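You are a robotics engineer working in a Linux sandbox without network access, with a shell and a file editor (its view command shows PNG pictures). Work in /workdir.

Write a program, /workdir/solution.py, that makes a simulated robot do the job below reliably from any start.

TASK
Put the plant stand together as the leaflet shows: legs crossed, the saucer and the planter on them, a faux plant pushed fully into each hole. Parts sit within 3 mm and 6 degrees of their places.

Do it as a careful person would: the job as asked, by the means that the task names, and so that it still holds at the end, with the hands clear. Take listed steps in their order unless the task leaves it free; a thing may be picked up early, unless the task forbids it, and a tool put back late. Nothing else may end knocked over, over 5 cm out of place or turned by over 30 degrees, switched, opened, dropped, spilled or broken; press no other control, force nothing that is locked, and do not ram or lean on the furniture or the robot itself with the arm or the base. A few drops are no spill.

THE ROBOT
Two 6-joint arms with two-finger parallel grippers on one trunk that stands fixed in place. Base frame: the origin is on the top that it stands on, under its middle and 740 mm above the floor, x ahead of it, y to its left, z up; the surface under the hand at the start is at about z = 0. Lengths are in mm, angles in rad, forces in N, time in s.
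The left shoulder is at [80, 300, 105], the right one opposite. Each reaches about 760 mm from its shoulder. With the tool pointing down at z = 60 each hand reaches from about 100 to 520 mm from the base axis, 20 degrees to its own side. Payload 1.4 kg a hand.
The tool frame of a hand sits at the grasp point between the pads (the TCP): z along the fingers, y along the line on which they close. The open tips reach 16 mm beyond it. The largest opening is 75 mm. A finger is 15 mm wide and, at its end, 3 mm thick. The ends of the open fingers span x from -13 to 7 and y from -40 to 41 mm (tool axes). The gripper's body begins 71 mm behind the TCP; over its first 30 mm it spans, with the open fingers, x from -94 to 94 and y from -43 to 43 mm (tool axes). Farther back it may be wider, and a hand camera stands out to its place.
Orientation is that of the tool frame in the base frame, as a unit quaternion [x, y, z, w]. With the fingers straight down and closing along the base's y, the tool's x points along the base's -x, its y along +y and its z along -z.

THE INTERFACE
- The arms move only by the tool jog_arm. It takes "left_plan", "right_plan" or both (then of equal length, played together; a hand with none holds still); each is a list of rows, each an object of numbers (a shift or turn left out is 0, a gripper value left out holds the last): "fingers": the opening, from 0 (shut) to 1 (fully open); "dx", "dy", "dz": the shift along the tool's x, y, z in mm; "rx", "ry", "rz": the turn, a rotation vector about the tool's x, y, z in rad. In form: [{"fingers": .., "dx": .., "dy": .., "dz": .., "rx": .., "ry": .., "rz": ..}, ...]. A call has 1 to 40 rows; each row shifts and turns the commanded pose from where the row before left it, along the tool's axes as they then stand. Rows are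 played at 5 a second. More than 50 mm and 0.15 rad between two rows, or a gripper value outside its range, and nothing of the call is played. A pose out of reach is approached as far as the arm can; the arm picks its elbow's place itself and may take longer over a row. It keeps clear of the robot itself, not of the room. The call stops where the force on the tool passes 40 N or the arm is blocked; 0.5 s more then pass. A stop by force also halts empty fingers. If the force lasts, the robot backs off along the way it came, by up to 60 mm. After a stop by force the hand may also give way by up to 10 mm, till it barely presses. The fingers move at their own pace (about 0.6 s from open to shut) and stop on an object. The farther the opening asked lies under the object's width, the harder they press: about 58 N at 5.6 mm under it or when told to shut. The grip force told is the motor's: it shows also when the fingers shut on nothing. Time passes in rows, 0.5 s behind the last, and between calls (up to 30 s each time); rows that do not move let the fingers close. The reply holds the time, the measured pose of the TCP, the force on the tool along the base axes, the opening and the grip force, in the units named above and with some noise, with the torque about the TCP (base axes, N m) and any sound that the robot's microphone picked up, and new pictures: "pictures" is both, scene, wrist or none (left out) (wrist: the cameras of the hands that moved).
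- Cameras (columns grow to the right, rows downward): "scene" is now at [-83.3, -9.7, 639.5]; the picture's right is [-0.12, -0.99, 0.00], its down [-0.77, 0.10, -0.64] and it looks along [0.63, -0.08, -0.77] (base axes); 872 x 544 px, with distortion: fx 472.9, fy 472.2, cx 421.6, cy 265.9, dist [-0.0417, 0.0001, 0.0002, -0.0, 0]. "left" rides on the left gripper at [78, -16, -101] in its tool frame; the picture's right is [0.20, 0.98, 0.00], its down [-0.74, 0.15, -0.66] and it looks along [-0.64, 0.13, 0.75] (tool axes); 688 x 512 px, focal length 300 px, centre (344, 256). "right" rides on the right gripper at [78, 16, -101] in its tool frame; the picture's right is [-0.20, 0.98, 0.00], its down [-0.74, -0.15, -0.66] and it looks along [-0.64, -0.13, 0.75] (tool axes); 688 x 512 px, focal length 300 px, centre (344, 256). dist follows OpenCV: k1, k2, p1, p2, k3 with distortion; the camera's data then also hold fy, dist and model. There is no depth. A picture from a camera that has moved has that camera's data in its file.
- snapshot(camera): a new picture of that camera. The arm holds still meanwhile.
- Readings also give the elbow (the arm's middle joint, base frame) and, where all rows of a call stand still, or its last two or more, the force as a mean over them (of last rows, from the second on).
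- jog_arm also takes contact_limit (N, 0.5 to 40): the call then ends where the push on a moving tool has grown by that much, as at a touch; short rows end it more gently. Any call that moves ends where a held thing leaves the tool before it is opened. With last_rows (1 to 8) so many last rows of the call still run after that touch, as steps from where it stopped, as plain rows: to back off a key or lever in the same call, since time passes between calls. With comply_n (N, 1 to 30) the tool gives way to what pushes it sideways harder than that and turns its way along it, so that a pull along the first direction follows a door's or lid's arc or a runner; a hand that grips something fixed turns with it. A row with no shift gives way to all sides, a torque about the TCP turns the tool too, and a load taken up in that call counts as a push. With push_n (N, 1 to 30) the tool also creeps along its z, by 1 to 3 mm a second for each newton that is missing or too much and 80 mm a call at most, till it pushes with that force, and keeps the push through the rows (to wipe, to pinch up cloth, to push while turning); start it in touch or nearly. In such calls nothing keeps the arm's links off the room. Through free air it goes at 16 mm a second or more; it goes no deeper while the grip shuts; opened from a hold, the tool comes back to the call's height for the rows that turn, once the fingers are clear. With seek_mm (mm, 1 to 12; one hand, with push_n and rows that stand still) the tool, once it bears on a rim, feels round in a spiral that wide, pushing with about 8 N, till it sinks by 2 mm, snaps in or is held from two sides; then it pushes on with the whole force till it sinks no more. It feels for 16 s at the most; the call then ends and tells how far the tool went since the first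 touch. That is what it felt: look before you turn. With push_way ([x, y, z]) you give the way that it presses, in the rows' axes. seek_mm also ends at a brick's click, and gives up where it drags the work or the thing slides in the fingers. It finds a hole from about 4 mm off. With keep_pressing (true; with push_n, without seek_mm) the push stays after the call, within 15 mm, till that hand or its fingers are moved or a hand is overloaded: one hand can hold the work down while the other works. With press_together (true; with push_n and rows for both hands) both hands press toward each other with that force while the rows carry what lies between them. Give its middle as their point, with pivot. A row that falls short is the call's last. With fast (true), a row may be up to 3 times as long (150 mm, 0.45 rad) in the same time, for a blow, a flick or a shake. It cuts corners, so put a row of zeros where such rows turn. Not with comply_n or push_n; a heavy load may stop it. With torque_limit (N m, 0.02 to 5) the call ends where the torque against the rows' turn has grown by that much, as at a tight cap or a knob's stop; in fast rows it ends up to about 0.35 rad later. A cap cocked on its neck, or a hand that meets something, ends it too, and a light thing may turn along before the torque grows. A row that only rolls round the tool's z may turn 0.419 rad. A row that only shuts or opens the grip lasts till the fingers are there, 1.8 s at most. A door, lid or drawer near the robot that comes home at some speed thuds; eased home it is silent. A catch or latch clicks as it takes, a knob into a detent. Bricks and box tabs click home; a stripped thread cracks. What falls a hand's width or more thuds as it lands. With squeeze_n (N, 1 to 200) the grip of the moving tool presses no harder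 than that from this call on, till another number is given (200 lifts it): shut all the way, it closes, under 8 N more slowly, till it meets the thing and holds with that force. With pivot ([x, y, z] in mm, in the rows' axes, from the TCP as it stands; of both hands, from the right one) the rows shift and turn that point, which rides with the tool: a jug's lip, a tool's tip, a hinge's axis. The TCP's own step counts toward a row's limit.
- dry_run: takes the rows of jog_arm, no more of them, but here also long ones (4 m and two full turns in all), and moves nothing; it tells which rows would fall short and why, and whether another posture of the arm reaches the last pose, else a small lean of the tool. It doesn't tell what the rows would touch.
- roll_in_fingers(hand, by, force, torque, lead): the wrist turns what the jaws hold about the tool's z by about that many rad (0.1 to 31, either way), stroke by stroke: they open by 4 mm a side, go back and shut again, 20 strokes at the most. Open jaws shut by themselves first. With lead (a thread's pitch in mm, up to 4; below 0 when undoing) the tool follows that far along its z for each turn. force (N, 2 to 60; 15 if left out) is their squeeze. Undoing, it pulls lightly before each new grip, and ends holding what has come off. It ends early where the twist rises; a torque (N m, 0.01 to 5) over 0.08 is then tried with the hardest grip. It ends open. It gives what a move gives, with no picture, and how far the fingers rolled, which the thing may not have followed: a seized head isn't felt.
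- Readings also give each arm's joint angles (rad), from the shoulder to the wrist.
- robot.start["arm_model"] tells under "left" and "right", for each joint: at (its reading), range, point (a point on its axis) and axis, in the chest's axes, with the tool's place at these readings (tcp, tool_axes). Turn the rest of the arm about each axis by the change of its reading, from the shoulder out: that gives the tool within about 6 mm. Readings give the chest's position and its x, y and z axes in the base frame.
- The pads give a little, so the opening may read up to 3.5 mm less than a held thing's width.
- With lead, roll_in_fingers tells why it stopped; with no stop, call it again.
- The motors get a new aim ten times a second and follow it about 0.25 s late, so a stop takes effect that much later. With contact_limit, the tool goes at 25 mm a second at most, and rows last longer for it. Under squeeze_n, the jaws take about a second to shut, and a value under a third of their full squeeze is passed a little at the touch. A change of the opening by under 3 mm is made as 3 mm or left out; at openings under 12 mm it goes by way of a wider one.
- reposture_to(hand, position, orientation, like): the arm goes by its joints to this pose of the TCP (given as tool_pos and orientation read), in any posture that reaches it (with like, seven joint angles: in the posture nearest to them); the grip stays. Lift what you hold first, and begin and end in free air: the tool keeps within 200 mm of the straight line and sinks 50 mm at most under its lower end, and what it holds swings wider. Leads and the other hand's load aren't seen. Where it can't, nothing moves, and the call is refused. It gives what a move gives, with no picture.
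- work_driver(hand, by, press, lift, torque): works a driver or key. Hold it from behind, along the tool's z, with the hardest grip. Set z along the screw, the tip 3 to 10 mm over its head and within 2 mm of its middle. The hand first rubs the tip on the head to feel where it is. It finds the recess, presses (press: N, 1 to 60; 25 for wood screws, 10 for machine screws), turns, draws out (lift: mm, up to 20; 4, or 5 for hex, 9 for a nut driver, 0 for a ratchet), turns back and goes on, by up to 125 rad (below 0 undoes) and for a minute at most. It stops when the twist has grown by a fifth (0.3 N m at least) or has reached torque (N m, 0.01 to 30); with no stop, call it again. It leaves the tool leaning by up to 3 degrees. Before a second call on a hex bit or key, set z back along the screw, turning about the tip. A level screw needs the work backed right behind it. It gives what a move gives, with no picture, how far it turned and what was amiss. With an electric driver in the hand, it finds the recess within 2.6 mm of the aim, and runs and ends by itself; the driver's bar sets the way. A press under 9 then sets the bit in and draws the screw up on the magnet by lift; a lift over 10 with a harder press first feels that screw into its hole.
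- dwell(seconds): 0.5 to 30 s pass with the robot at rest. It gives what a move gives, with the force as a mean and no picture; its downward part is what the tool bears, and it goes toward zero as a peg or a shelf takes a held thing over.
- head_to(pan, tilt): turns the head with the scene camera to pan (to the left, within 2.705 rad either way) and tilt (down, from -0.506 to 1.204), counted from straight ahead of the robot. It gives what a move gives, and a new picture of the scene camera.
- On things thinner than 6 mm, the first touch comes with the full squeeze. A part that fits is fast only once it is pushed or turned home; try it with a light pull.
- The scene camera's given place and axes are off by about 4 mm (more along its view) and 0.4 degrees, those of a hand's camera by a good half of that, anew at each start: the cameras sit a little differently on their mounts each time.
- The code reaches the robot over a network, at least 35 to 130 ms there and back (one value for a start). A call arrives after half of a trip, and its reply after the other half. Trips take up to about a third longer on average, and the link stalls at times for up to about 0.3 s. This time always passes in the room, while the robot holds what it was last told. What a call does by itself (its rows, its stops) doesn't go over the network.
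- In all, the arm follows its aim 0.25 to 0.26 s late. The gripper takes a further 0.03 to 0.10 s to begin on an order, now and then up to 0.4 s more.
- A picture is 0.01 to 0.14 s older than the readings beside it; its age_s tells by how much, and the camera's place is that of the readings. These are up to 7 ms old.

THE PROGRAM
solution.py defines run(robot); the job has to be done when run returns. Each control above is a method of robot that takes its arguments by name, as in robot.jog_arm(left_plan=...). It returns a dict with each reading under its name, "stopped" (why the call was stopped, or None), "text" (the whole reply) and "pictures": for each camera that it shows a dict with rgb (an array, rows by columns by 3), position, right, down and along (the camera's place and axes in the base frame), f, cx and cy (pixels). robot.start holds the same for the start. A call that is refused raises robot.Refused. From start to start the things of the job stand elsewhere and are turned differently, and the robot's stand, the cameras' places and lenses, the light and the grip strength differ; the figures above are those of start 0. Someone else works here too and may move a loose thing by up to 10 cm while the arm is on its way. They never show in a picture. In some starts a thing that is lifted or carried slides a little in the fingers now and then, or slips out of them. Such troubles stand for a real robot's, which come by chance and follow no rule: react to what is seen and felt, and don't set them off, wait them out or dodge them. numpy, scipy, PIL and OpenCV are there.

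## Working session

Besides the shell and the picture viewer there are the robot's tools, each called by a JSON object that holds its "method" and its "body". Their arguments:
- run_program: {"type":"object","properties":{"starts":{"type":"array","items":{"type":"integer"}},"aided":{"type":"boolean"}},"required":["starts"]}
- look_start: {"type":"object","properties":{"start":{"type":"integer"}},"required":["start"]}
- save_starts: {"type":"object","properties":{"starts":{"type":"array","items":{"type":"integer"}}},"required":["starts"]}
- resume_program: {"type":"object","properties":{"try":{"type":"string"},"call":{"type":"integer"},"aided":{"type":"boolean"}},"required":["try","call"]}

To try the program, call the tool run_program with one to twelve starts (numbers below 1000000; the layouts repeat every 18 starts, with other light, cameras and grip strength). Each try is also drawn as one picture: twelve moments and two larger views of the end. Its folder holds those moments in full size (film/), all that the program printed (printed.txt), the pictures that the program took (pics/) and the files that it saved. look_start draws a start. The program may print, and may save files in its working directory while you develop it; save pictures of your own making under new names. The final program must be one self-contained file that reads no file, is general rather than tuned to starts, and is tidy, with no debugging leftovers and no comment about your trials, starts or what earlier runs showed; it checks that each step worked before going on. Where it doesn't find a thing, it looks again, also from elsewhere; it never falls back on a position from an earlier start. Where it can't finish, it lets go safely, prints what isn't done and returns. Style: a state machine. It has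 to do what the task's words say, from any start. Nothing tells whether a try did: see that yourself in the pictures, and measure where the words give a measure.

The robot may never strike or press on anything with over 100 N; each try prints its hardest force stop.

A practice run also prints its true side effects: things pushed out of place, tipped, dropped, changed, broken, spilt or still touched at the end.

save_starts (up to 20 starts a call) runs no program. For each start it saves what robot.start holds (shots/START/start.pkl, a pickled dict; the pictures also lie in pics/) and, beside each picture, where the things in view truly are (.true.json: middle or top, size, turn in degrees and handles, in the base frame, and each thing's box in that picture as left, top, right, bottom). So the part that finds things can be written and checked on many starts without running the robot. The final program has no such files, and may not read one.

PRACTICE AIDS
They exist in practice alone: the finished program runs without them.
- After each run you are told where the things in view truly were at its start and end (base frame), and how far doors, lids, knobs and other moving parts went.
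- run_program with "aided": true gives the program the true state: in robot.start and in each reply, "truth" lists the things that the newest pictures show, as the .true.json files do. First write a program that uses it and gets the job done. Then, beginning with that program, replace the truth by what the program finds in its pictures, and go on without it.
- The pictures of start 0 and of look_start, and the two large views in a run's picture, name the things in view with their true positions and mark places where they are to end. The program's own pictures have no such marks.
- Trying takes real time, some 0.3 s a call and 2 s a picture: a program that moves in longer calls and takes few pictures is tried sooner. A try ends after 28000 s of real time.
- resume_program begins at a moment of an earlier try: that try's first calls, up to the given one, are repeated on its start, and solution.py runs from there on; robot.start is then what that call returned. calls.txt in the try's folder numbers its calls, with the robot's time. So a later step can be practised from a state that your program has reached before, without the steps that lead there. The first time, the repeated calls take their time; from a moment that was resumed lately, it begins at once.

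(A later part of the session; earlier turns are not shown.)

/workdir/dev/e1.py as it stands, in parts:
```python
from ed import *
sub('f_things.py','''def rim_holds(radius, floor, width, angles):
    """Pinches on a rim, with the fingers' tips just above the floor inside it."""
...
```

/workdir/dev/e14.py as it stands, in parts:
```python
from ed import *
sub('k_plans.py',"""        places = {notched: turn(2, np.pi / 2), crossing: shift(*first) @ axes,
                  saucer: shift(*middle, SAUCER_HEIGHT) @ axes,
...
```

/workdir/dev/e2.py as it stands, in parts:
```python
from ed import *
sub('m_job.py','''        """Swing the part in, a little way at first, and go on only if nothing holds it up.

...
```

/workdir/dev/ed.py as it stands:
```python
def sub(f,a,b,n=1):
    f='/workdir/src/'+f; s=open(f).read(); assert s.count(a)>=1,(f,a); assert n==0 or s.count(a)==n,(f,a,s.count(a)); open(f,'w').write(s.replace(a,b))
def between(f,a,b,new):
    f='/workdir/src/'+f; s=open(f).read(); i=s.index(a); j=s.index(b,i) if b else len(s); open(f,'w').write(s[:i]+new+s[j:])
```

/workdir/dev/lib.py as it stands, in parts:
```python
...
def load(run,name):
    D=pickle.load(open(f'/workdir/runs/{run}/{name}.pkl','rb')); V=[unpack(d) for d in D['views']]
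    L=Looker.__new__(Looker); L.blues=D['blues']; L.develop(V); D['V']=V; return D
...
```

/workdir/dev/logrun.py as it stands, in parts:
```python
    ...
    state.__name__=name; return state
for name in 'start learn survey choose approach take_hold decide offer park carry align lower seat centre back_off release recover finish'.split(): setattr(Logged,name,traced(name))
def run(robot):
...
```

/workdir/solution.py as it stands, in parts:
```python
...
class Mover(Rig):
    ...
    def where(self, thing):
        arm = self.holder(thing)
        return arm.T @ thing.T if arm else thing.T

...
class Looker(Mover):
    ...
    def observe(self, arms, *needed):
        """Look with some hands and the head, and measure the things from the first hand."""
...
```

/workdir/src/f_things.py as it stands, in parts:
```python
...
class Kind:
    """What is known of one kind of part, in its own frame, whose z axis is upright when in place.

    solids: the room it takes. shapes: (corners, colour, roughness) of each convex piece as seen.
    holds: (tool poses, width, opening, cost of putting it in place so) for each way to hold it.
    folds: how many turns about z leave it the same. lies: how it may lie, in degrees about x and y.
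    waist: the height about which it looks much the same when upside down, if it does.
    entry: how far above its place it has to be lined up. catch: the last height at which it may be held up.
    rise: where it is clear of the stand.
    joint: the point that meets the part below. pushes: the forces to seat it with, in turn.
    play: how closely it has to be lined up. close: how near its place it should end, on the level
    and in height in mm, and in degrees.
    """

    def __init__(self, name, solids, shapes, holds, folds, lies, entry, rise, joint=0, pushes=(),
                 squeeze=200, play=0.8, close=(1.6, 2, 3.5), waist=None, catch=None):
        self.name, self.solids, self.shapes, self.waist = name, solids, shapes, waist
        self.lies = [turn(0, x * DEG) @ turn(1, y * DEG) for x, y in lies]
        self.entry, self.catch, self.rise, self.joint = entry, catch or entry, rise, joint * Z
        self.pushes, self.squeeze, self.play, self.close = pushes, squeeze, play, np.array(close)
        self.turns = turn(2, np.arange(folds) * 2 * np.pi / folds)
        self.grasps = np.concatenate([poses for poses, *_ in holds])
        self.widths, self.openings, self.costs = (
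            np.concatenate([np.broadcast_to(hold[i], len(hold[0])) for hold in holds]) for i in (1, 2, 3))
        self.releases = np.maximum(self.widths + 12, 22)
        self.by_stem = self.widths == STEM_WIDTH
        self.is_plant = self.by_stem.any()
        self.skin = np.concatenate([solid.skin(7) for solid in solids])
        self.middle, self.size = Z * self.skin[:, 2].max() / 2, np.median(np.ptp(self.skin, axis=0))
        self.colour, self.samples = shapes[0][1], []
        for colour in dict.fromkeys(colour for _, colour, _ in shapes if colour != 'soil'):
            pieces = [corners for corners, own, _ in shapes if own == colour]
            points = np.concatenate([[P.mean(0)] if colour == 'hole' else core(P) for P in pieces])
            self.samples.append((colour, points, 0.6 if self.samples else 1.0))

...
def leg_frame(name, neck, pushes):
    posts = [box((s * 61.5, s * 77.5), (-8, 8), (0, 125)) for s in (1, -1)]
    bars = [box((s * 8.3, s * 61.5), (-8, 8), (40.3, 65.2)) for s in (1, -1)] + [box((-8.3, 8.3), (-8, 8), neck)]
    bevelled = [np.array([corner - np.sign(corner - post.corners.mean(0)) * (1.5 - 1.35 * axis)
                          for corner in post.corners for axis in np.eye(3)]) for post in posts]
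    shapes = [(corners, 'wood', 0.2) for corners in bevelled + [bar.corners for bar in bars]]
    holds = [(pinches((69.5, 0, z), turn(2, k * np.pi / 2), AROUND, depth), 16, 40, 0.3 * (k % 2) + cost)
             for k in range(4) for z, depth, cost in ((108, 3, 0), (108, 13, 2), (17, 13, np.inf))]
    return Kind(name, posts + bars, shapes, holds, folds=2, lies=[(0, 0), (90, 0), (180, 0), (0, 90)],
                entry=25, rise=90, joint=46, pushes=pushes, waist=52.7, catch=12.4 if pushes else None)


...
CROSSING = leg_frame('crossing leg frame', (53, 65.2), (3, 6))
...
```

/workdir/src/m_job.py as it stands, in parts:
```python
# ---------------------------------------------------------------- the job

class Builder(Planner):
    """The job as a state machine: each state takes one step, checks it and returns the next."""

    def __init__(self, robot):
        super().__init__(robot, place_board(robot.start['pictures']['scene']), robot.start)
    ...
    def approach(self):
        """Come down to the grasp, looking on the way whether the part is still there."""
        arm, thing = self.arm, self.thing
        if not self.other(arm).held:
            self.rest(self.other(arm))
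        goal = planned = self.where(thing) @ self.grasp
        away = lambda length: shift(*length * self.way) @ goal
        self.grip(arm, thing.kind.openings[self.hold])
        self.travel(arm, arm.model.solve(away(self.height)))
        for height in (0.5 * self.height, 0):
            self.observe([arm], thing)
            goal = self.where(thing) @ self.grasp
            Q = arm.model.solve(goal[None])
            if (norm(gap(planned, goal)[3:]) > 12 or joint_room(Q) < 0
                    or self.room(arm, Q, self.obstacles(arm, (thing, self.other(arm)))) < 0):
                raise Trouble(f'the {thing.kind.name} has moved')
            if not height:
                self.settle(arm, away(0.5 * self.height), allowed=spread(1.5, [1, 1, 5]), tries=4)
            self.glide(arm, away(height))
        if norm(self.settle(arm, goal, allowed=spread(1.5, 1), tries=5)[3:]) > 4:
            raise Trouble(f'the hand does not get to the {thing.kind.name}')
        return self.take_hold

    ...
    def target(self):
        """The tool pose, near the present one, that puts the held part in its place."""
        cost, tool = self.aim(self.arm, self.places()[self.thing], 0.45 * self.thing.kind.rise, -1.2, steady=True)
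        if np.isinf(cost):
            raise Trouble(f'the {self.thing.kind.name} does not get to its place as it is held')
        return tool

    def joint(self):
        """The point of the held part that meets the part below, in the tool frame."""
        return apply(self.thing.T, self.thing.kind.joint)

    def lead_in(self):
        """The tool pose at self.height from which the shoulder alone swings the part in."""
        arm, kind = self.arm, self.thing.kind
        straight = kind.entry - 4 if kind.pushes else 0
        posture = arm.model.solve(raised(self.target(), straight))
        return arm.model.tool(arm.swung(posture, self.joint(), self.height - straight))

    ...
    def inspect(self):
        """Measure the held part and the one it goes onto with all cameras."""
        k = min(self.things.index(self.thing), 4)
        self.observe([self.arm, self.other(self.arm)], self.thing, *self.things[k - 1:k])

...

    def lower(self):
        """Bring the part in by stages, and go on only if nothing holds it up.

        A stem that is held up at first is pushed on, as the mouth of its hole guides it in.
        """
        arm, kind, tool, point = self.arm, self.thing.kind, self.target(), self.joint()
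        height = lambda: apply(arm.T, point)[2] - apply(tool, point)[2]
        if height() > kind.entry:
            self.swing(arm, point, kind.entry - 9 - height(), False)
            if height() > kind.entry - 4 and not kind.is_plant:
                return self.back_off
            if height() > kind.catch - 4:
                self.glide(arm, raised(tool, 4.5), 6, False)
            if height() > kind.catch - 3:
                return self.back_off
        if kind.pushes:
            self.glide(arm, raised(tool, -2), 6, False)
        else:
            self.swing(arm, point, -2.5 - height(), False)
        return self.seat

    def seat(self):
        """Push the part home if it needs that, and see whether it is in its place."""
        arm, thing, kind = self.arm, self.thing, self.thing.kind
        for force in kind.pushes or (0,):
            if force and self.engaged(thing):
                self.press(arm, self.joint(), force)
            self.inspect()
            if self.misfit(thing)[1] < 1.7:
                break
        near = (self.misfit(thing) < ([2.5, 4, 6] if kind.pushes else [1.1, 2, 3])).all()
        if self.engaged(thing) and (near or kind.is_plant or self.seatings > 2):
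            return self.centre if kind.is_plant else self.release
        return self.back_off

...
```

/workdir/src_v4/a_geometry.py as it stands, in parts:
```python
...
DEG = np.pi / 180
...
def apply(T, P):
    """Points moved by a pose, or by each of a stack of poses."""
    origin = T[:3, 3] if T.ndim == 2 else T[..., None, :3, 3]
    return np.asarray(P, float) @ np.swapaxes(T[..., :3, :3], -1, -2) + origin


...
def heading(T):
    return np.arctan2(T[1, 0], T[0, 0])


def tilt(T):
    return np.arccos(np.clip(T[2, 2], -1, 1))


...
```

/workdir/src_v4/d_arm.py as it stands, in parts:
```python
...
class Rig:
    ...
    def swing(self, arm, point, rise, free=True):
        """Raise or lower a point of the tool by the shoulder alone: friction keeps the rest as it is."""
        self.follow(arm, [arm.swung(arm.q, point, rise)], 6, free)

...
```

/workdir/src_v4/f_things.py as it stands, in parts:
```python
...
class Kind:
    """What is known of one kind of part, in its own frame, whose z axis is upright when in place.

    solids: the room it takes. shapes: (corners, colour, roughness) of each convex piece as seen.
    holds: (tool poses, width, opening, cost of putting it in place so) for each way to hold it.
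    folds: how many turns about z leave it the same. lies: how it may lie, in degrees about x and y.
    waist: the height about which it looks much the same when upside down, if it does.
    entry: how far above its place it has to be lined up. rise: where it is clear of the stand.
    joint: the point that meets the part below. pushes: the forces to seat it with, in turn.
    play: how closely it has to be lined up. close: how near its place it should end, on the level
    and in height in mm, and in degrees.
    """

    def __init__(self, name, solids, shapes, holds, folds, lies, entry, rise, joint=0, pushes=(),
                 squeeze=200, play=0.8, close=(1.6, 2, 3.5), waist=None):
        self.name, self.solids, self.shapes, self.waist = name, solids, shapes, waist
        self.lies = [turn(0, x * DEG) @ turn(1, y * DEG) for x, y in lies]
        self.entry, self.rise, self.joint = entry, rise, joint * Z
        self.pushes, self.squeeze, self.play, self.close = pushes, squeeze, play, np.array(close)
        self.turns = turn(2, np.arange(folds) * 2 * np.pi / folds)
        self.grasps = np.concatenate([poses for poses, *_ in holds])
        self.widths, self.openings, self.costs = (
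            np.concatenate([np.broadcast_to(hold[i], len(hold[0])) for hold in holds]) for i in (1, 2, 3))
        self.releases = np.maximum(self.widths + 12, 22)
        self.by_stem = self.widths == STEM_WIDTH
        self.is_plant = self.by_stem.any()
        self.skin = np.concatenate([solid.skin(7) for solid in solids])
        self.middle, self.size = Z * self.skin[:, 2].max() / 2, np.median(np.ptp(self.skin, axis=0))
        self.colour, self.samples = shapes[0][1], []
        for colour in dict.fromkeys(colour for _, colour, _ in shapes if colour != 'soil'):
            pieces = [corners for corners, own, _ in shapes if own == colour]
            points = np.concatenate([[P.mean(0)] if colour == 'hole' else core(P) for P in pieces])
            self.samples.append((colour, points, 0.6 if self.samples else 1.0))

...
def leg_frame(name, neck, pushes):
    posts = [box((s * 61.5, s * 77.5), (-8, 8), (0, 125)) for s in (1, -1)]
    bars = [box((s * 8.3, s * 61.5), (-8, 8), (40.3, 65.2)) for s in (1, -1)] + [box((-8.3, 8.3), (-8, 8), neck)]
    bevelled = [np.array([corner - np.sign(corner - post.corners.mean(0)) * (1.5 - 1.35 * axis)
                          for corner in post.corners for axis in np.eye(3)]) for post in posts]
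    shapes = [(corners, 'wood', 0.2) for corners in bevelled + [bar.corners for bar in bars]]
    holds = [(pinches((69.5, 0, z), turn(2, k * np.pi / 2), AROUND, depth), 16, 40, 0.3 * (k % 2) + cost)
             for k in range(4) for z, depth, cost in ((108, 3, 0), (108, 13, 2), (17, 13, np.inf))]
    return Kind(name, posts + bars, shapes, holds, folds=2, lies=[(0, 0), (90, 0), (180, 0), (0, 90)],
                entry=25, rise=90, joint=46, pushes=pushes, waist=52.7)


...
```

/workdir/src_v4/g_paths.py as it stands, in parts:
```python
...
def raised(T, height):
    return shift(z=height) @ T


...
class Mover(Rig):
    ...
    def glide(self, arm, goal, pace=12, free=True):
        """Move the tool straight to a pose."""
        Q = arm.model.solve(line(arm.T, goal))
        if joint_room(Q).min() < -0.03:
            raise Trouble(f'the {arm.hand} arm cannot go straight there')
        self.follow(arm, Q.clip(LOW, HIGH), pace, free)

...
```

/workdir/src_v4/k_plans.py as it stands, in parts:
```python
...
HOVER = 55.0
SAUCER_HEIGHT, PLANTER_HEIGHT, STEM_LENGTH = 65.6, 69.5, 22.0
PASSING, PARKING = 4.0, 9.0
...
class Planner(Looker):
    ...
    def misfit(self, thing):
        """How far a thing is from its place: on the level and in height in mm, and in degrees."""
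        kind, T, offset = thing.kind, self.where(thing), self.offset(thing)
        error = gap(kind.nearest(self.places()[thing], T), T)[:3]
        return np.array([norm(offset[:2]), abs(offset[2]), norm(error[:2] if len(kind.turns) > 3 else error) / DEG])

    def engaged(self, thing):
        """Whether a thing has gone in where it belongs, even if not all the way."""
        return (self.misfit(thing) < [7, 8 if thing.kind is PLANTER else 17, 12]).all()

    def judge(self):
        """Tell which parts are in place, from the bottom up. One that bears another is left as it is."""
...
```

```bash
cd /workdir/dev; export OMP_NUM_THREADS=1 OPENBLAS_NUM_THREADS=1; cat > e3.py <<'EOF'
from ed import *
sub('f_things.py','''    entry: how far above its place it has to be lined up. catch: the last height at which it may be held up.
    rise: where it is clear of the stand.
''','''    entry: how far above its place it has to be lined up. rise: where it is clear of the stand.
''')
sub('f_things.py','''waist=None, catch=None):''','''waist=None):''')
sub('f_things.py','''self.entry, self.catch, self.rise, self.joint = entry, catch or entry, rise, joint * Z''','''self.entry, self.rise, self.joint = entry, rise, joint * Z''')
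sub('f_things.py',''', waist=52.7, catch=12.4 if pushes else None)''',''', waist=52.7)''')
between('m_job.py','    def lower(self):','    def seat(self):','''    def lower(self):
        """Swing the part in, a little way at first, and go on only if nothing holds it up.

        A stem gets a second, longer push, as the mouth of its hole guides it in.
        """
        arm, kind, tool, point = self.arm, self.thing.kind, self.target(), self.joint()
        height = lambda: apply(arm.T, point)[2] - apply(tool, point)[2]
        if height() > kind.entry:
            self.swing(arm, point, kind.entry - 9 - height(), False)
            if kind.is_plant and height() > kind.entry - 4:
                self.glide(arm, raised(tool, 4), 6, False)
            if height() > kind.entry - 4:
                return self.back_off
            if kind is CROSSING:
                return self.mesh
        if kind.pushes:
            self.glide(arm, raised(tool, -2), 6, False)
        else:
            self.swing(arm, point, -2.5 - height(), False)
        return self.seat

    def mesh(self):
        """Ease the crossing frame's notch over the other frame's neck, and see that it doesn't ride on it."""
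        self.swing(self.arm, self.joint(), NOTCH_DEPTH - 5.5 - self.misfit(self.thing)[1], False)
        self.inspect()
        return self.lower if self.misfit(self.thing)[1] < NOTCH_DEPTH - 2.5 else self.back_off

''')
sub('m_job.py','''        straight = kind.entry - 4 if kind.pushes else 0
''','''        straight = IN_LINE if kind.pushes else 0
''')
sub('m_job.py','''# ---------------------------------------------------------------- the job
''','''# ---------------------------------------------------------------- the job
# A part that fits tightly swings in on an arc that is in line with its place at the height IN_LINE.

IN_LINE, NOTCH_DEPTH = 18.0, 12.4

''')
EOF
python e3.py; sed -i 's/align lower seat/align lower mesh seat/; s/name in(.lower.,/name in("mesh",'"'"'lower'"'"',/' logrun.py; grep -n "mesh" logrun.py | cut -c1-200; head -12 ../src/m_job.py; grep -n "back_off\|^seat\|^lower\|^release" ../runs/029_start6[0]/log.txt | cut -c1-120 | head -40
```

```text
62:        say(f'{name} {s.robot.clock:.0f}s call{s.robot.n}',*((t.kind.name[:4],s.arm.hand[0],f'w{s.arm.width}',s.misfit(t) if t.T is not None and name in("mesh",'lower','seat','back_off','release','
66:for name in 'start learn survey choose approach take_hold decide offer park carry align lower mesh seat centre back_off release recover finish'.split(): setattr(Logged,name,traced(name))
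# ---------------------------------------------------------------- the job
# A part that fits tightly swings in on an arc that is in line with its place at the height IN_LINE.

IN_LINE, NOTCH_DEPTH = 18.0, 12.4


class Builder(Planner):
    """The job as a state machine: each state takes one step, checks it and returns the next."""

    def __init__(self, robot):
        super().__init__(robot, place_board(robot.start['pictures']['scene']), robot.start)
        self.calibrated = False
19:lower 191s call69 cros l w15.2 [ 1.  34.   2.3]
20:seat 199s call72 cros l w15.2 [1.2 0.  0.4]
23:release 205s call78 cros l w15.2 [0.5 0.3 0.3]
45:lower 283s call113 sauc l w5.9 [ 3.3 74.3 12.3]
46:seat 290s call115 sauc l w5.9 [0.4 1.8 1.2]
48:back_off 291s call117 sauc l w5.9 [0.6 2.4 1. ]
51:lower 295s call120 sauc l w5.9 [0.3 4.2 1.1]
52:seat 298s call121 sauc l w5.9 [0.6 2.  1. ]
54:back_off 299s call123 sauc l w5.9 [0.3 2.2 0.9]
57:lower 303s call126 sauc l w5.9 [0.2 5.4 1.1]
58:seat 306s call127 sauc l w5.9 [0.5 1.8 0.9]
60:back_off 307s call129 sauc l w5.9 [0.3 2.1 0.7]
63:lower 311s call132 sauc l w5.9 [0.4 4.9 0.8]
64:seat 314s call133 sauc l w5.9 [1.1 1.5 0.8]
66:release 315s call135 sauc l w5.9 [0.6 1.8 0.5]
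86:lower 384s call172 plan l w3.6 [ 9.9 70.3 11.3]
87:seat 392s call174 plan l w3.6 [0.9 0.6 1. ]
90:back_off 392s call176 plan l w3.6 [1.3 0.9 1. ]
100:lower 404s call187 plan l w3.6 [0.6 4.7 0.7]
101:seat 408s call188 plan l w3.6 [0.9 0.8 0.4]
104:release 408s call190 plan l w3.6 [0.8 1.  0.5]
125:lower 476s call225 succ l w41.9 [ 2.6 30.6  2.7]
126:seat 482s call227 succ l w41.9 [0.1 1.7 0.6]
131:release 489s call233 succ l w41.9 [1.4 0.  0.8]
152:lower 560s call267 succ r w41.9 [ 2.5 30.6  1.6]
153:seat 567s call270 succ r w41.9 [0.7 0.3 0.3]
158:release 575s call276 succ r w41.9 [1.2 0.8 2.7]
196:lower 740s call350 cact r w28.1 [ 2.  32.1  1.3]
197:seat 747s call352 cact r w28.1 [1.4 0.2 0.4]
202:release 755s call358 cact r w28.1 [1.2 0.9 1. ]
```

```bash
cd /workdir/dev; grep -n "" ../runs/029_start68/log.txt | sed -n '85,215p' | cut -c1-200 | grep -v "settle\|offset"
```

```text
86:  look29 call199 lrs 81 85 62 82 88 76 75 plan [ -0.6   0.2 117.9] t0.5 | sauc [-1.1  0.6 74.3] t0.7
88:lower 425s call199 plan l w4.2 [0.4 7.4 0.6]
89:seat 428s call200 plan l w4.2 [0.5 1.3 1.3]
90:  look30 call202 lrs 85 86 64 80 85 76 75 plan [ -0.5  -0.1 111.9] t1.2 | sauc [-1.2  0.4 74.6] t0.7
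92:release 429s call202 plan l w4.2 [0.8 1.4 1.2]
93:  look31 call207 lrs 76 81 59 85 85 76 63 plan [ -1.1   0.1 111.5] t0.1 | sauc [-1.7  0.7 74.7] t0.7
95:choose 438s call207 plan l w22.0 [0.9 1.  0.6]
96:approach 438s call207 succ l w22.0 
97:  look32 call212 ls 0 0 0 0 87 32 0 succ [-189.8 -270.2   23.8] t0.5
98:  look33 call215 ls 0 0 0 0 84 66 0 succ [-190.  -270.2   23.5] t0.5
101:take_hold 465s call220 succ l w62.0 
102:decide 471s call222 succ l w42.0 
103:  look34 call224 ls 0 0 0 0 77 41 0 succ [-190.4 -269.7   41.3] t0.6
104:carry 472s call224 succ l w42.0 
105:  look35 call229 lrs 80 89 60 81 82 84 68 succ [-12.   23.2 188.5] t0.6 | plan [ -0.2   0.1 110.9] t0.5
107:align 492s call230 succ l w42.0 [ 4.2 33.9  2.2]
108:  look36 call232 lrs 81 90 69 85 84 82 67 succ [-17.5  26.5 178.4] t2.5 | plan [  0.    0.3 110.7] t0.5
111:  look37 call239 lrs 80 89 67 83 85 83 68 succ [-15.9  25.5 174.5] t2.2 | plan [ -0.4   0.1 110.7] t0.4
113:lower 501s call239 succ l w42.0 [ 2.2 29.8  1.8]
114:seat 507s call241 succ l w42.0 [0.9 0.1 0.3]
115:  press 12 [ 0.   0.   0.  -0.   0.6 -0.2]
116:  look38 call247 lrs 82 87 68 75 77 82 73 succ [-15.1  26.4 144.5] t3.1 | plan [ -0.4   0.9 110.5] t0.4
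118:centre 513s call247 succ l w42.0 
119:release 513s call247 succ l w42.0 [1.8 0.1 3.4]
120:  look39 call252 lrs 84 88 67 79 82 84 67 succ [-15.   26.  144.9] t0.3 | plan [ -0.4   1.  110.7] t0.3
122:choose 521s call252 succ l w53.9 [1.3 0.1 0.6]
123:approach 521s call252 succ r w75.0 
124:  look40 call258 rs 0 0 0 0 0 82 66 succ [-112.6 -388.    23. ] t1.0
125:  look41 call261 rs 0 0 0 0 0 82 62 succ [-112.9 -388.    22.8] t0.8
128:take_hold 549s call267 succ r w62.0 
129:decide 555s call269 succ r w41.6 
130:  look42 call271 rs 0 0 0 0 0 84 59 succ [-112.3 -389.    44.8] t0.6
131:park 556s call271 succ r w41.6 
133:  look43 call280 rs 87 78 55 68 0 -- 69 
134:  TROUBLE Trouble('the succulent is not where it was')
135:recover 579s call280 succ r w54.6 
136:choose 585s call282 succ r w54.6 
137:survey 585s call282 succ r w54.6 
138:  look44 call301 lllsrrrss 88 91 72 75 77 -- 81 
139:  located succ [ -45.6 -187.7   25.6] t130
140:choose 640s call301 succ r w75.0 [166.9 118.9 129.8]
141:approach 640s call301 succ l w75.0 
142:  look45 call305 ls 70 77 50 45 0 72 0 succ [ -44.9 -187.4   25.7] t129.5
143:  look46 call308 ls 56 80 25 44 0 78 11 succ [ -45.1 -187.6   25.7] t129.5
146:take_hold 673s call318 succ l w33.7 
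147:decide 678s call320 succ l w10.8 
148:  look47 call322 ls 71 76 46 35 0 71 19 succ [ -47.1 -185.7   43.1] t127.7
149:offer 679s call322 succ l w10.8 
150:   REPLY 323 ['clock: 685.2', "left joints allow a turn about the tool's z of: [3.316, -0.873]", 'stopped in row 9 (left hand): the held thing left the tool; the commanded pose is now the measured
151:  TROUBLE Trouble('the left arm was stopped: stopped in row 9 (left hand): the held thing left the tool; the commanded pose is now the measured one')
152:recover 685s call323 succ l w0.0 
153:choose 691s call326 succ l w0.0 
154:survey 691s call326 succ l w0.0 
155:  look48 call346 lllsrrrss 77 84 67 65 37 -- 71 
156:  located succ [  -7.7 -247.9   27.8] t167
157:choose 753s call346 succ l w74.8 [227.3 115.6 167.6]
158:approach 753s call346 plan l w74.8 
159:  look49 call350 ls 73 41 43 77 69 83 67 plan [ -1.3   0.6 110.9] t0.5
160:  look50 call353 ls 74 57 54 61 67 85 59 plan [ -1.8   0.3 110.7] t0.2
163:take_hold 781s call361 plan l w22.2 
164:seat 790s call363 plan l w3.7 [0.9 0.1 0.8]
165:  look51 call365 lrs 86 76 62 76 76 87 79 plan [ -3.9   1.6 110.3] t0.4 | sauc [-2.   1.8 74.4] t0.3
167:back_off 791s call365 plan l w3.7 [2.8 0.2 5. ]
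168:align 794s call366 plan l w3.7 [3.3 0.3 4.8]
169:  look52 call368 lrs 87 76 64 76 79 88 81 plan [ -4.3   1.1 110.9] t0.4 | sauc [-2.4  1.4 74.4] t0.3
172:  look53 call378 lrs 85 76 61 75 80 81 70 plan [ -2.1  -0.9 114.8] t0.7 | sauc [-2.1  0.5 74.3] t0.2
175:  look54 call381 lrs 85 80 61 77 78 85 68 plan [ -1.5   0.3 115.2] t1.0 | sauc [-2.5  0.3 74.1] t0.1
177:lower 809s call381 plan l w3.7 [0.1 4.7 1. ]
178:seat 812s call382 plan l w3.7 [0.6 0.2 0.7]
179:  look55 call384 lrs 86 80 67 76 79 86 73 plan [ -1.1   0.1 110.7] t0.7 | sauc [-1.3  0.5 74.2] t0.1
181:release 813s call384 plan l w3.7 [0.5 0.2 0.7]
182:  look56 call389 lrs 81 64 68 83 72 84 69 plan [ -1.2   0.1 111. ] t0.4 | sauc [-2.5  0.8 74.5] t0.2
184:choose 822s call389 plan l w21.8 [1.1 0.5 0.6]
185:approach 822s call389 succ l w21.8 
186:  look57 call394 ls 0 0 0 0 0 89 0 succ [  -8.4 -249.5   27.2] t167.8
187:  look58 call397 ls 0 0 0 0 0 89 0 succ [  -7.3 -249.3   27.3] t167.7
190:take_hold 849s call403 succ l w33.9 
191:decide 854s call405 succ l w10.8 
192:  look59 call407 ls 0 0 0 0 0 86 0 succ [  -7.7 -248.2   53.4] t168.9
193:offer 855s call407 succ l w10.8 
194:  look60 call410 ls 0 0 0 0 0 86 0 succ [  -3.8 -324.8  214. ] t85.8
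195:approach 864s call410 succ r w75.0 
196:  look61 call414 rs 0 0 0 0 0 80 0 succ [  -2.9 -323.5  214.9] t85.5
197:  look62 call417 rs 0 0 0 0 0 74 0 succ [  -3.4 -322.5  216.1] t83.6
200:take_hold 891s call427 succ r w62.0 
201:decide 902s call431 succ r w41.8 
202:  look63 call433 r?s 0 0 0 0 0 80 0 succ [  -4.4 -322.2  229.6] t83.3
203:carry 912s call435 succ r w41.8 
204:  look64 call441 rls 77 86 62 77 76 85 58 succ [-20.1 -19.4 198.7] t1.3 | plan [ -0.3  -0.3 110.5] t0.3
206:align 937s call442 succ r w41.8 [ 5.5 22.7  0. ]
207:  look65 call444 rls 77 85 74 76 70 86 64 succ [-20.3 -25.9 167. ] t1.3 | plan [  0.8  -0.5 110.2] t0.3
210:  look66 call454 rls 77 84 68 81 79 84 70 succ [-16.5 -26.  170.7] t2.8 | plan [ -0.5   0.2 110.1] t0.4
213:  look67 call462 rls 80 84 67 79 78 84 75 succ [-17.2 -24.6 173.2] t2.2 | plan [ -0.7   0.3 110.1] t0.4
215:lower 958s call462 succ r w41.8 [ 2.6 28.9  1.9]
```

```bash
cd /workdir/dev; export OMP_NUM_THREADS=1 OPENBLAS_NUM_THREADS=1; for f in ../runs/02[2-9]_start*/log.txt; do grep -B4 "REPLY.*left the tool" $f | grep -E "^(decide|carry|offer|park|take_hold|align|lower|approach|seat|release)|REPLY" | cut -c1-175 | sed "s/\['clock.*stopped in/ /" | tail -2 | tr '\n' ' ' | sed "s|^|${f:8:11} |"; echo; done | grep . ; echo; cat ../runs/02[6-9]_start*/log.txt | grep -c "^offer"; cat ../runs/02[6-9]_start*/log.txt | grep -c "^decide"; python - <<'EOF'
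from lib import *
for n in (48,49,50,51):
    r=pickle.load(open(f'/workdir/runs/029_start68/look{n:03d}.pkl','rb'))
    print(n,[(t[0][:4],None if t[1] is None else (t[1][:3,3].round(1),round(heading(t[1])/DEG,1),round(tilt(t[1])/DEG,1)),t[2]) for t in r['things'][:4]])
EOF
sed -n 1,179p ../src/j_eyes.py
```

```text
023_start1/ take_hold 611s call299 succ l w34.1     REPLY 300   row 1 (left hand): the held thing left the tool; the commanded pos 
023_start17 carry 171s call57 notc r w14.8     REPLY 58   row 6 (right hand): the held thing left the tool; the commanded po 
023_start3/ carry 308s call143 plan l w2.8     REPLY 144   row 22 (left hand): the held thing left the tool; the commanded pos 
023_start4/ carry 165s call58 cros l w14.8     REPLY 59   row 5 (left hand): the held thing left the tool; the commanded pose 
023_start5/ carry 313s call147 sauc l w5.8     REPLY 148   row 6 (left hand): the held thing left the tool; the commanded pos 
023_start7/ carry 613s call337 plan r w3.4     REPLY 338   row 9 (right hand): the held thing left the tool; the commanded p 
023_start9/ carry 236s call97 sauc r w5.6     REPLY 98   row 8 (right hand): the held thing left the tool; the commanded po 
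025_start31 take_hold 144s call53 cact l w48.0     REPLY 55   row 9 (left hand): the held thing left the tool; the commanded pose 
025_start35 take_hold 857s call410 cact l w47.8     REPLY 412   row 9 (left hand): the held thing left the tool; the commanded pos 
027_start50 carry 379s call175 plan l w3.9     REPLY 176   row 6 (left hand): the held thing left the tool; the commanded pos 
029_start60 offer 618s call298 cact r w10.9     REPLY 299   row 5 (right hand): the held thing left the tool; the commanded p 
029_start68 offer 679s call322 succ l w10.8     REPLY 323   row 9 (left hand): the held thing left the tool; the commanded pos 

23
295
48 [('notc', (array([-0. ,  1. ,  0.2]), np.float64(90.0), np.float64(0.2)), True), ('cros', (array([-0.2,  0.4, -0.1]), np.float64(-1.7), np.float64(0.1)), True), ('sauc', (array([-0.2,  0.2, 66.1]), np.float64(-45.5), np.float64(0.2)), True), ('plan', (array([-0.5,  0.7, 69.5]), np.float64(0.3), np.float64(0.4)), True)]
49 [('notc', (array([-0.5,  0.3,  0.8]), np.float64(90.3), np.float64(0.2)), True), ('cros', (array([-0.3,  0.8, -0.1]), np.float64(-0.6), np.float64(0.1)), True), ('sauc', (array([-0.6, -0.2, 66.6]), np.float64(-45.5), np.float64(0.2)), True), ('plan', (array([-0.3,  3.5, 68.2]), np.float64(0.8), np.float64(0.4)), np.False_)]
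50 [('notc', (array([-0.6,  0.5,  0.2]), np.float64(90.3), np.float64(0.3)), True), ('cros', (array([-0.2,  0.4, -0.1]), np.float64(-0.0), np.float64(0.1)), True), ('sauc', (array([-1.2,  0.4, 66.6]), np.float64(-45.5), np.float64(0.2)), True), ('plan', (array([-1. ,  0.6, 69.9]), np.float64(0.7), np.float64(0.5)), np.False_)]
51 [('notc', (array([-0.9,  0.4, -0.1]), np.float64(90.2), np.float64(0.4)), True), ('cros', (array([-0.3,  0.3, -0.1]), np.float64(0.1), np.float64(0.1)), True), ('sauc', (array([-1.4,  0.1, 66.6]), np.float64(-45.6), np.float64(0.2)), True), ('plan', (array([-1.8, -0.1, 69.5]), np.float64(0.9), np.float64(0.3)), False)]
# ---------------------------------------------------------------- looking

# Spots on and beside the board that each hand looks at to see everything.
SIGHTS = {'left': [(70, 230), (-90, 210), (0, 100), (0, 0), (90, 20), (-80, 40), (20, -110), (40, 170)],
          'right': [(60, -200), (-130, -290), (-150, -170), (-80, -60), (0, 0), (100, -60), (-20, -240), (-110, -220)]}


def place_board(picture):
    """The robot's base in the board's frame, from a picture of the scene camera."""
    view = View('scene', picture)
    given = view.T
    view.T = inv(find_board(view)) @ given
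    found = locate_on_grid(view, spread([0.4, 0.4, 1.5], [10, 10, 4]))
    if found:
        view.T = found[0]
        view.T[:2, 3] += cell_shift([view])
    return view.T @ inv(given)


class Looker(Mover):
    """Takes pictures, tells from where, and keeps track of the things in them."""

    def __init__(self, robot, base, reply):
        super().__init__(robot, base, reply)
        self.blues = {camera: [] for camera in (*SIDE, 'scene')}

    def shoot(self, arms, scene):
        """Views from some hands, and from the head, posed as the robot's model has it."""
        pictures = {}
        if arms:
            self.take(self.robot.jog_arm(**{f'{arm.hand}_plan': [{}] for arm in arms}, pictures='wrist'))
            pictures.update(self.reply['pictures'])
        if scene:
            pictures.update(self.robot.snapshot(camera='scene')['pictures'])
        views = [View(name, pictures[name]) for name in [arm.hand for arm in arms] + ['scene'] * scene]
        for view, arm in zip(views, [*arms, None]):
            view.T = arm.T @ arm.model.mount if arm else self.base @ view.T
            view.robot = [body for other in self.arms for body in arm_bodies(other)
                          if other is not arm or body[0] is not CAMERA_CASE]
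        return views

    def develop(self, views):
        """Give views their tints, which count from the board's colour as each camera sees it."""
        for view in views:
            view.tints, view.smooth = view.colours(0.8), cv2.GaussianBlur(view.rgb, (0, 0), 0.6)
            board, blues = board_pixels(view, 5), self.blues[view.camera]
            if board.sum() > 1000 and len(blues) < 8:
                blues.append(np.median(view.tints[board], 0)[:2])
        for view in views:
            view.tints -= np.r_[np.median(self.blues[view.camera], 0), np.percentile(view.tints[::4, ::4, 2], 75)]
        return views

    def look(self, arms, scene=True):
        """Views posed by the board's grid. Each one also refines its arm's calibration."""
        views = self.shoot(arms, scene)
        for view, arm in zip(views, [*arms, None]):
            found = locate_on_grid(view, spread(1, 4) if arm else spread(0.6, 5))
            if found and arm:
                arm.model.samples.append((arm.read, arm.sent, *found))
                arm.model.fit()
                view.T = arm.T @ arm.model.mount
            elif found:
                view.T = found[0]
            view.doubt = spread(0.1, 0.7) if found else spread(0.4, 3)
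        return self.develop(views)

    def tour(self, arm, spots, span=(250, 400)):
        """Bring the hand's camera to look at spots, each from another side, and yield at each."""
        before = []
        unlike = lambda T: sum(1.5 * np.exp(-((T[:, :3, :3] - R)**2).sum((1, 2))) for R in before)
        for spot in spots:
            if self.viewpoint(arm, np.r_[spot, 15.0] + circles([(30, 0)], 5), span, (35, 80), unlike):
                before.append((arm.T @ arm.model.mount)[:3, :3])
                yield

    def calibrate(self, arm):
        """Look at the board from many postures and learn the arm from that. Returns the views."""
        model = arm.model
        shots = [(*self.shoot([arm], False), arm.read, arm.sent) for _ in self.tour(arm, SIGHTS[arm.hand])]
        model.mount = fit_mount(arm.hand, [view for view, *_ in shots])
        located, model.samples = [], []
        for view, read, sent in shots:
            view.T = model.camera(read, sent)
            found = locate_on_grid(view, spread(5, 20))
            if found:
                view.T = found[0]
                model.samples.append((read, sent, *found))
                located.append(view)
        if len(located) < 4:
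            raise Trouble(f'the {arm.hand} hand does not see the board')
        model.fit(level=False)
        offsets = np.array([(T - model.camera(read, sent))[:2, 3] for read, sent, T, _ in model.samples])
        common = np.angle(np.exp(2j * np.pi / GRID * offsets).sum(0)) * GRID / (2 * np.pi)
        for view, offset in zip(located, offsets):
            view.T[:2, 3] -= GRID * np.round((offset - common) / GRID)
        cells = cell_shift(located)
        for view in located:
            view.T[:2, 3] += cells
        model.adopt(model.x + np.r_[0, 0, 0, common + cells, np.zeros(49)])
        model.fit()
        for view, read, sent in shots:
            view.doubt = spread(0.05, 0.3)
            if view not in located:
                view.T, view.doubt = model.camera(read, sent), spread(0.4, 3)
            view.robot = [body for body in arm_bodies(arm, model.posture(read, sent)) if body[0] is not CAMERA_CASE]
            view.robot += arm_bodies(self.other(arm))
        return self.develop([view for view, *_ in shots])

    def expect(self, thing, camera):
        """The guess that a thing is about where it was, for views that are led by a camera."""
        T, arm = self.where(thing), self.holder(thing)
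        if arm:
            return Guess(thing.kind, T, arm.T, spread([4, 6, 4], [3, 1, 3] if arm.hand == camera else 4))
        doubt = (spread([0.5, 0.5, 1.5], [1.5, 1.5, 0.7]) if thing.done else spread(1.2, 2) if norm(T[:2, 3]) < 45
                 else spread([0.4, 0.4, 2], [2, 2, 0.7]) if tilt(T) < 5 * DEG else spread([1.5, 1.5, 4], [3, 3, 0.8]))
        return Guess(thing.kind, T, shift(*apply(T, thing.kind.middle)), doubt)

    def widen(self, guess, thing, views):
        """Try again for a thing that has slid or turned further than was expected."""
        others, best, held = self.fixtures + self.parts([thing]), guess, self.holder(thing)
        doubt = 2 * guess.doubt if held else np.maximum(3 * guess.doubt, spread([0, 0, 15], [12, 12, 0]))
        for angle in (0, -15, 15, -30, 30, -50, 50, -70, 70) if held else (0,):
            T = guess.pivot @ turn(1, angle * DEG) @ guess.local
            for reaches in ROUNDS:
                again = Guess(thing.kind, T, guess.pivot, doubt)
                fit_parts(views, [again], others, reaches)
                T = again.T
            best = max(best, again, key=lambda each: each.match)
            if best.match > MATCH + 0.15:
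                break
        return best

    def update(self, views, needed=()):
        """Put the things' poses right by some views. A loose or needed thing that isn't there is lost."""
        known = [thing for thing in self.things if thing.T is not None]
        guesses = [self.expect(thing, views[0].camera) for thing in known]
        fit_parts(views, guesses, self.fixtures)
        for thing, guess in zip(known, guesses):
            arm, plain = self.holder(thing), guess.visible > 40 and (len(views) > 3 or not thing.done)
            if guess.match < MATCH and (thing in needed or plain and guess.match < 0.2):
                guess = self.widen(guess, thing, views)
            thing.match, T = guess.match, guess.T
            if guess.match > FAINT:
                if thing.kind is PLANTER and not thing.done:
                    T = turn_to_holes(T, views, self.parts([thing]))
                thing.T = inv(arm.T) @ T if arm else raised(T, max((thing.kind.grounded(T) - T)[2, 3] - 2, 0))
            elif not arm and (thing in needed or plain and guess.match < 0.2):
                thing.T, thing.last_rest, thing.done = None, thing.T, False

    def observe(self, arms, *needed):
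        """Look with some hands and the head, and measure the things from the first hand."""
        views = self.look(arms)
        views[0].doubt = spread(0.001, 0.001)
        self.update(views, needed)
        for thing in self.things:
            if thing.T is None or thing in needed and thing.match < FAINT:
                raise Trouble(f'the {thing.kind.name} is not where it was')

    def locate(self, views):
        """Search some views for the things that are lost: first as they would lie on the ground, then anyhow."""
        lost = self.lost()
        unlike = [thing for thing in self.things if all(thing.kind.colour != other.kind.colour for other in lost)]
        evidence = Evidence(views, self.fixtures + self.parts(unlike))
        evidence.claim(self.parts() + [(PLINTH, arm.model.root) for arm in self.arms])
        for grounded in (True, False):
            for thing in self.lost():
                guess = search(thing.kind, evidence, grounded, self.fixtures + self.parts())
                if guess:
                    thing.T = guess.T
                    evidence.claim(thing.kind.at(thing.T))
        a, b = self.things[:2]
        if a in lost and b in lost and a.T is not None and b.T is not None:
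            a.T, b.T = max(permutations([a.T, b.T]), key=lambda poses: self.frames_match(views, poses))

    def frames_match(self, views, poses):
        """How well the two leg frames, which differ only by their notches, fit at two poses."""
        guesses = [Guess(kind, T, T, spread(1, 1)) for kind, T in zip((NOTCHED, CROSSING), poses)]
        fit_parts(views, guesses, self.fixtures + self.parts(self.things[:2]), (2, 1, 0.7))
        return sum(guess.match for guess in guesses)
```

```bash
cd /workdir/dev; sed -n 43,70p ../runs/029_start60/log.txt | cut -c1-200; for f in ../runs/02[89]_start*/log.txt; do grep -A3 "^release.* sauc" $f | grep -E "^release|^choose" | sed 's/.*\[/[/' | tr '\n' ' '; echo ${f:8:11}; done
```

```text
  settle [-0.7 -0.3  0.3  0.4  1.5  0.6] 2 [-1.   0.1  0.2 -0.3 -0.3  0.3]
  look14 call113 lrs 91 85 83 75 78 80 89 sauc [ -2.5   1.9 147.9] t12.3 | cros [ 0.6  0.1 62.9] t0.2
lower 283s call113 sauc l w5.9 [ 3.3 74.3 12.3]
seat 290s call115 sauc l w5.9 [0.4 1.8 1.2]
  look15 call117 lrs 90 83 86 80 78 83 86 sauc [-0.1  0.2 76. ] t1.0 | cros [ 0.7 -0.1 62.8] t0.1
back_off 291s call117 sauc l w5.9 [0.6 2.4 1. ]
align 294s call118 sauc l w5.9 [0.5 4.1 1.1]
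  look16 call120 lrs 89 86 84 81 78 81 87 sauc [ 0.3  0.4 77.8] t1.1 | cros [ 0.8  0.3 62.6] t0.1
lower 295s call120 sauc l w5.9 [0.3 4.2 1.1]
seat 298s call121 sauc l w5.9 [0.6 2.  1. ]
  look17 call123 lrs 90 83 86 81 76 81 88 sauc [ 0.2  0.1 75.8] t0.9 | cros [ 0.7  0.1 62.7] t0.1
back_off 299s call123 sauc l w5.9 [0.3 2.2 0.9]
align 302s call124 sauc l w5.9 [0.1 5.6 0.9]
  look18 call126 lrs 89 84 88 81 76 81 87 sauc [ 0.5  0.1 79. ] t1.1 | cros [ 0.7  0.2 62.8] t0.1
lower 303s call126 sauc l w5.9 [0.2 5.4 1.1]
seat 306s call127 sauc l w5.9 [0.5 1.8 0.9]
  look19 call129 lrs 89 84 86 80 76 81 86 sauc [ 0.4 -0.2 75.7] t0.7 | cros [ 0.7 -0.  62.8] t0.1
back_off 307s call129 sauc l w5.9 [0.3 2.1 0.7]
align 310s call130 sauc l w5.9 [0.5 5.  0.7]
  look20 call132 lrs 90 85 86 82 78 81 86 sauc [ 0.7 -0.4 78.5] t0.8 | cros [ 0.6 -0.1 62.8] t0.1
lower 311s call132 sauc l w5.9 [0.4 4.9 0.8]
seat 314s call133 sauc l w5.9 [1.1 1.5 0.8]
  look21 call135 lrs 90 83 87 80 76 83 86 sauc [ 0.3 -1.  75.4] t0.5 | cros [ 0.4 -0.5 62.6] t0.1
release 315s call135 sauc l w5.9 [0.6 1.8 0.5]
  look22 call140 lrs 91 84 91 82 76 81 87 sauc [ 0.7 -0.3 75. ] t0.1 | cros [ 0.7  0.2 62.9] t0.1
choose 325s call140 sauc l w21.8 [0.6 1.4 0.1]
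approach 325s call140 plan l w21.8 
  look23 call145 ls 77 70 62 78 0 81 0 plan [ 88.1 112.2  41.2] t0.4
[0.3 1.  0.2] [0.5 0.7 0.5] 028_start47
[0.7 0.8 0.3] [0.7 0.7 0.3] 028_start48
[0.4 1.8 1.2] [1.  0.1 0.8] 028_start50
[1.  0.9 0.4] [1.  0.1 0.8] 028_start52
[0.8 1.1 0.5] [2.  0.8 0.4] [0.6 1.3 0.8] [0.6 1.3 0.3] 028_start55
[0.1 1.7 0.2] [0.3 0.9 0.3] 028_start56
[1.  1.2 0.7] [1.2 1.  0.2] 028_start57
[0.6 1.9 1.2] [0.6 1.3 0.2] 028_start58
[0.6 0.9 0.1] [0.5 0.7 0.5] 029_start59
[0.6 1.8 0.5] [0.6 1.4 0.1] 029_start60
[0.6 1.8 0.8] [0.9 1.1 0.3] 029_start61
[0.3 0.  0.9] [0.6 0.3 1. ] 029_start62
[0.6 1.4 0.7] [0.4 1.1 0.1] 029_start63
[0.6 1.1 0.8] [0.7 0.2 0.9] 029_start64
[0.2 0.9 0.5] [0.4 0.6 0.6] 029_start65
[0.5 0.8 0.5] [0.9 0.2 0.6] 029_start66
[0.8 0.5 0.3] [1.2 0.8 0.2] 029_start67
[0.5 0.9 0.3] [0.3 0.3 0.9] 029_start68
```

```bash
cd /workdir/dev; export OMP_NUM_THREADS=1 OPENBLAS_NUM_THREADS=1; cat > e4.py <<'EOF'
from ed import *
sub('k_plans.py','= 65.6, 69.5, 22.0','= 66.1, 69.5, 22.0')
sub('m_job.py','else [1.1, 2, 3])).all()','else [1.1, 2.3, 3])).all()')
sub('m_job.py','''        """Come down to the grasp, looking on the way whether the part is still there."""''',
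'''        """Come down to the grasp, looking on the way whether the part is still there, and still out of its place."""''')
sub('m_job.py','''            self.observe([arm], thing)
            goal = self.where(thing) @ self.grasp
''','''            self.observe([arm], thing)
            if height and self.engaged(thing):
                self.judge()
                if thing.done:
                    return self.choose
            goal = self.where(thing) @ self.grasp
''')
EOF
python e4.py; ./build.sh; awk 'length>120' ../solution.py; python sim.py "[1,5,8]" 2>&1 | tail; ./build.sh ../dev/logrun.py; grep -n "" ../runs/029_start63/log.txt | sed -n '14,50p' | cut -c1-200 | grep -v "settle\|offset"
```

```text
The plant stand is put together.
1 cros:L 60/60 c0.1 | sauc:L 10/10 c0.8 | plan:L 20/20 c1.0 | succ1:L 30/30 c1.0 | succ2:R 30/30 c1.0 | cact:R 60/30 c2.0 9s
The plant stand is put together.
5 cact:L 90/10 c10.0 | PARK[ 53. 140.] | cros:L 40/40 c0.1 | sauc:L 10/10 c0.8 | plan:L 20/20 c1.0 | succ1:R 180/13 c4.9 | OFFER[  25. -216.  196.] t85 | succ1:L 20/66 c4.9 | succ2:R 50/50 c1.7 | cact:L 40/48 c2.0 17s
The plant stand is put together.
8 cact:R 90/0 c9.3 | PARK[125. -38.] | cros:L 60/60 c0.1 | sauc:L 10/10 c1.1 | plan:L 20/20 c1.0 | succ1:R 140/16 c5.7 | OFFER[-99. -64. 177.] t70 | succ1:L 20/90 c5.7 | succ2:R 20/20 c1.0 | cact:R 50/39 c2.0 19s
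14:  look3 call56 rls 89 83 71 65 74 0 70 cros [ -2.5  -1.5 148.6] t0.7 | notc [ 0.3  0.3 62.8] t0.0
15:align 161s call57 cros r w15.2 [ 1.7 29.4  1.2]
16:  look4 call59 rls 85 84 70 61 70 0 54 cros [-1.4 -0.2 91.8] t1.2 | notc [ 0.2  0.3 62.8] t0.1
18:  look5 call67 rls 87 80 69 54 71 27 56 cros [ 0.3  0.3 97. ] t2.6 | notc [ 0.2  0.6 62.9] t0.1
19:lower 171s call67 cros r w15.2 [ 0.3 34.5  2.6]
20:seat 178s call70 cros r w15.2 [0.6 0.1 0.1]
21:  press 3 [ 0.   0.1 -0.  -0.  -0.3 -0.1]
22:  look6 call76 rls 83 85 72 61 73 7 -- cros [-0.1  0.2 62.6] t0.0 | notc [ 0.1  0.3 62.8] t0.0
23:  TROUBLE Trouble('the cactus is not where it was')
24:recover 184s call76 cros r w15.2 
25:choose 193s call79 cros r w15.2 
26:survey 193s call79 cros r w15.2 
27:  look7 call90 lllss 94 91 77 84 86 90 -- 
28:  located cact [114.3  60.7  14.4] t89
29:choose 224s call90 cros r w15.2 [236.2 222.6   9.5]
30:decide 224s call90 cros r w15.2 
31:  look8 call92 r?s 88 87 0 0 73 76 56 cros [ -18.1 -235.7  285.1] t7.8
32:carry 228s call92 cros r w15.2 
33:  look9 call97 rls 88 83 67 74 71 0 78 cros [ -1.6  -4.  149.6] t0.3 | notc [-0.1 -0.2 62.6] t0.0
34:align 246s call98 cros r w15.2 [ 1.6 34.3  1.9]
35:  look10 call100 rls 86 82 67 65 72 0 75 cros [-0.4 -1.9 96.6] t1.9 | notc [ 0.1 -0.5 62.7] t0.0
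37:  look11 call107 rls 86 77 67 63 76 0 73 cros [ 0.6 -0.4 97.6] t2.1 | notc [-0.1 -0.3 62.8] t0.1
38:lower 254s call107 cros r w15.2 [ 0.7 35.1  2.1]
39:seat 261s call110 cros r w15.2 [0.2 0.  0.2]
40:  press 3 [ 0.   0.   0.  -0.3  0.6 -0. ]
41:  look12 call116 rls 86 81 66 63 74 0 68 cros [ 0.   0.1 62.9] t0.2 | notc [-0.1 -0.1 62.6] t0.2
42:release 267s call116 cros r w15.2 [0.3 0.4 0.2]
43:  look13 call121 rls 88 84 68 77 69 0 76 cros [ 0.7 -0.7 62.7] t0.0 | notc [ 0.4 -0.9 62.7] t0.1
44:choose 278s call121 cros r w28.2 [0.4 0.2 0.1]
45:approach 278s call121 cact l w75.0 
46:  look14 call127 ls 93 86 0 67 69 77 79 cact [115.1  60.2  14. ] t89.0
47:  look15 call130 ls 74 79 0 69 69 76 76 cact [115.   60.1  13.9] t89.2
50:take_hold 304s call133 cact l w48.0 
```

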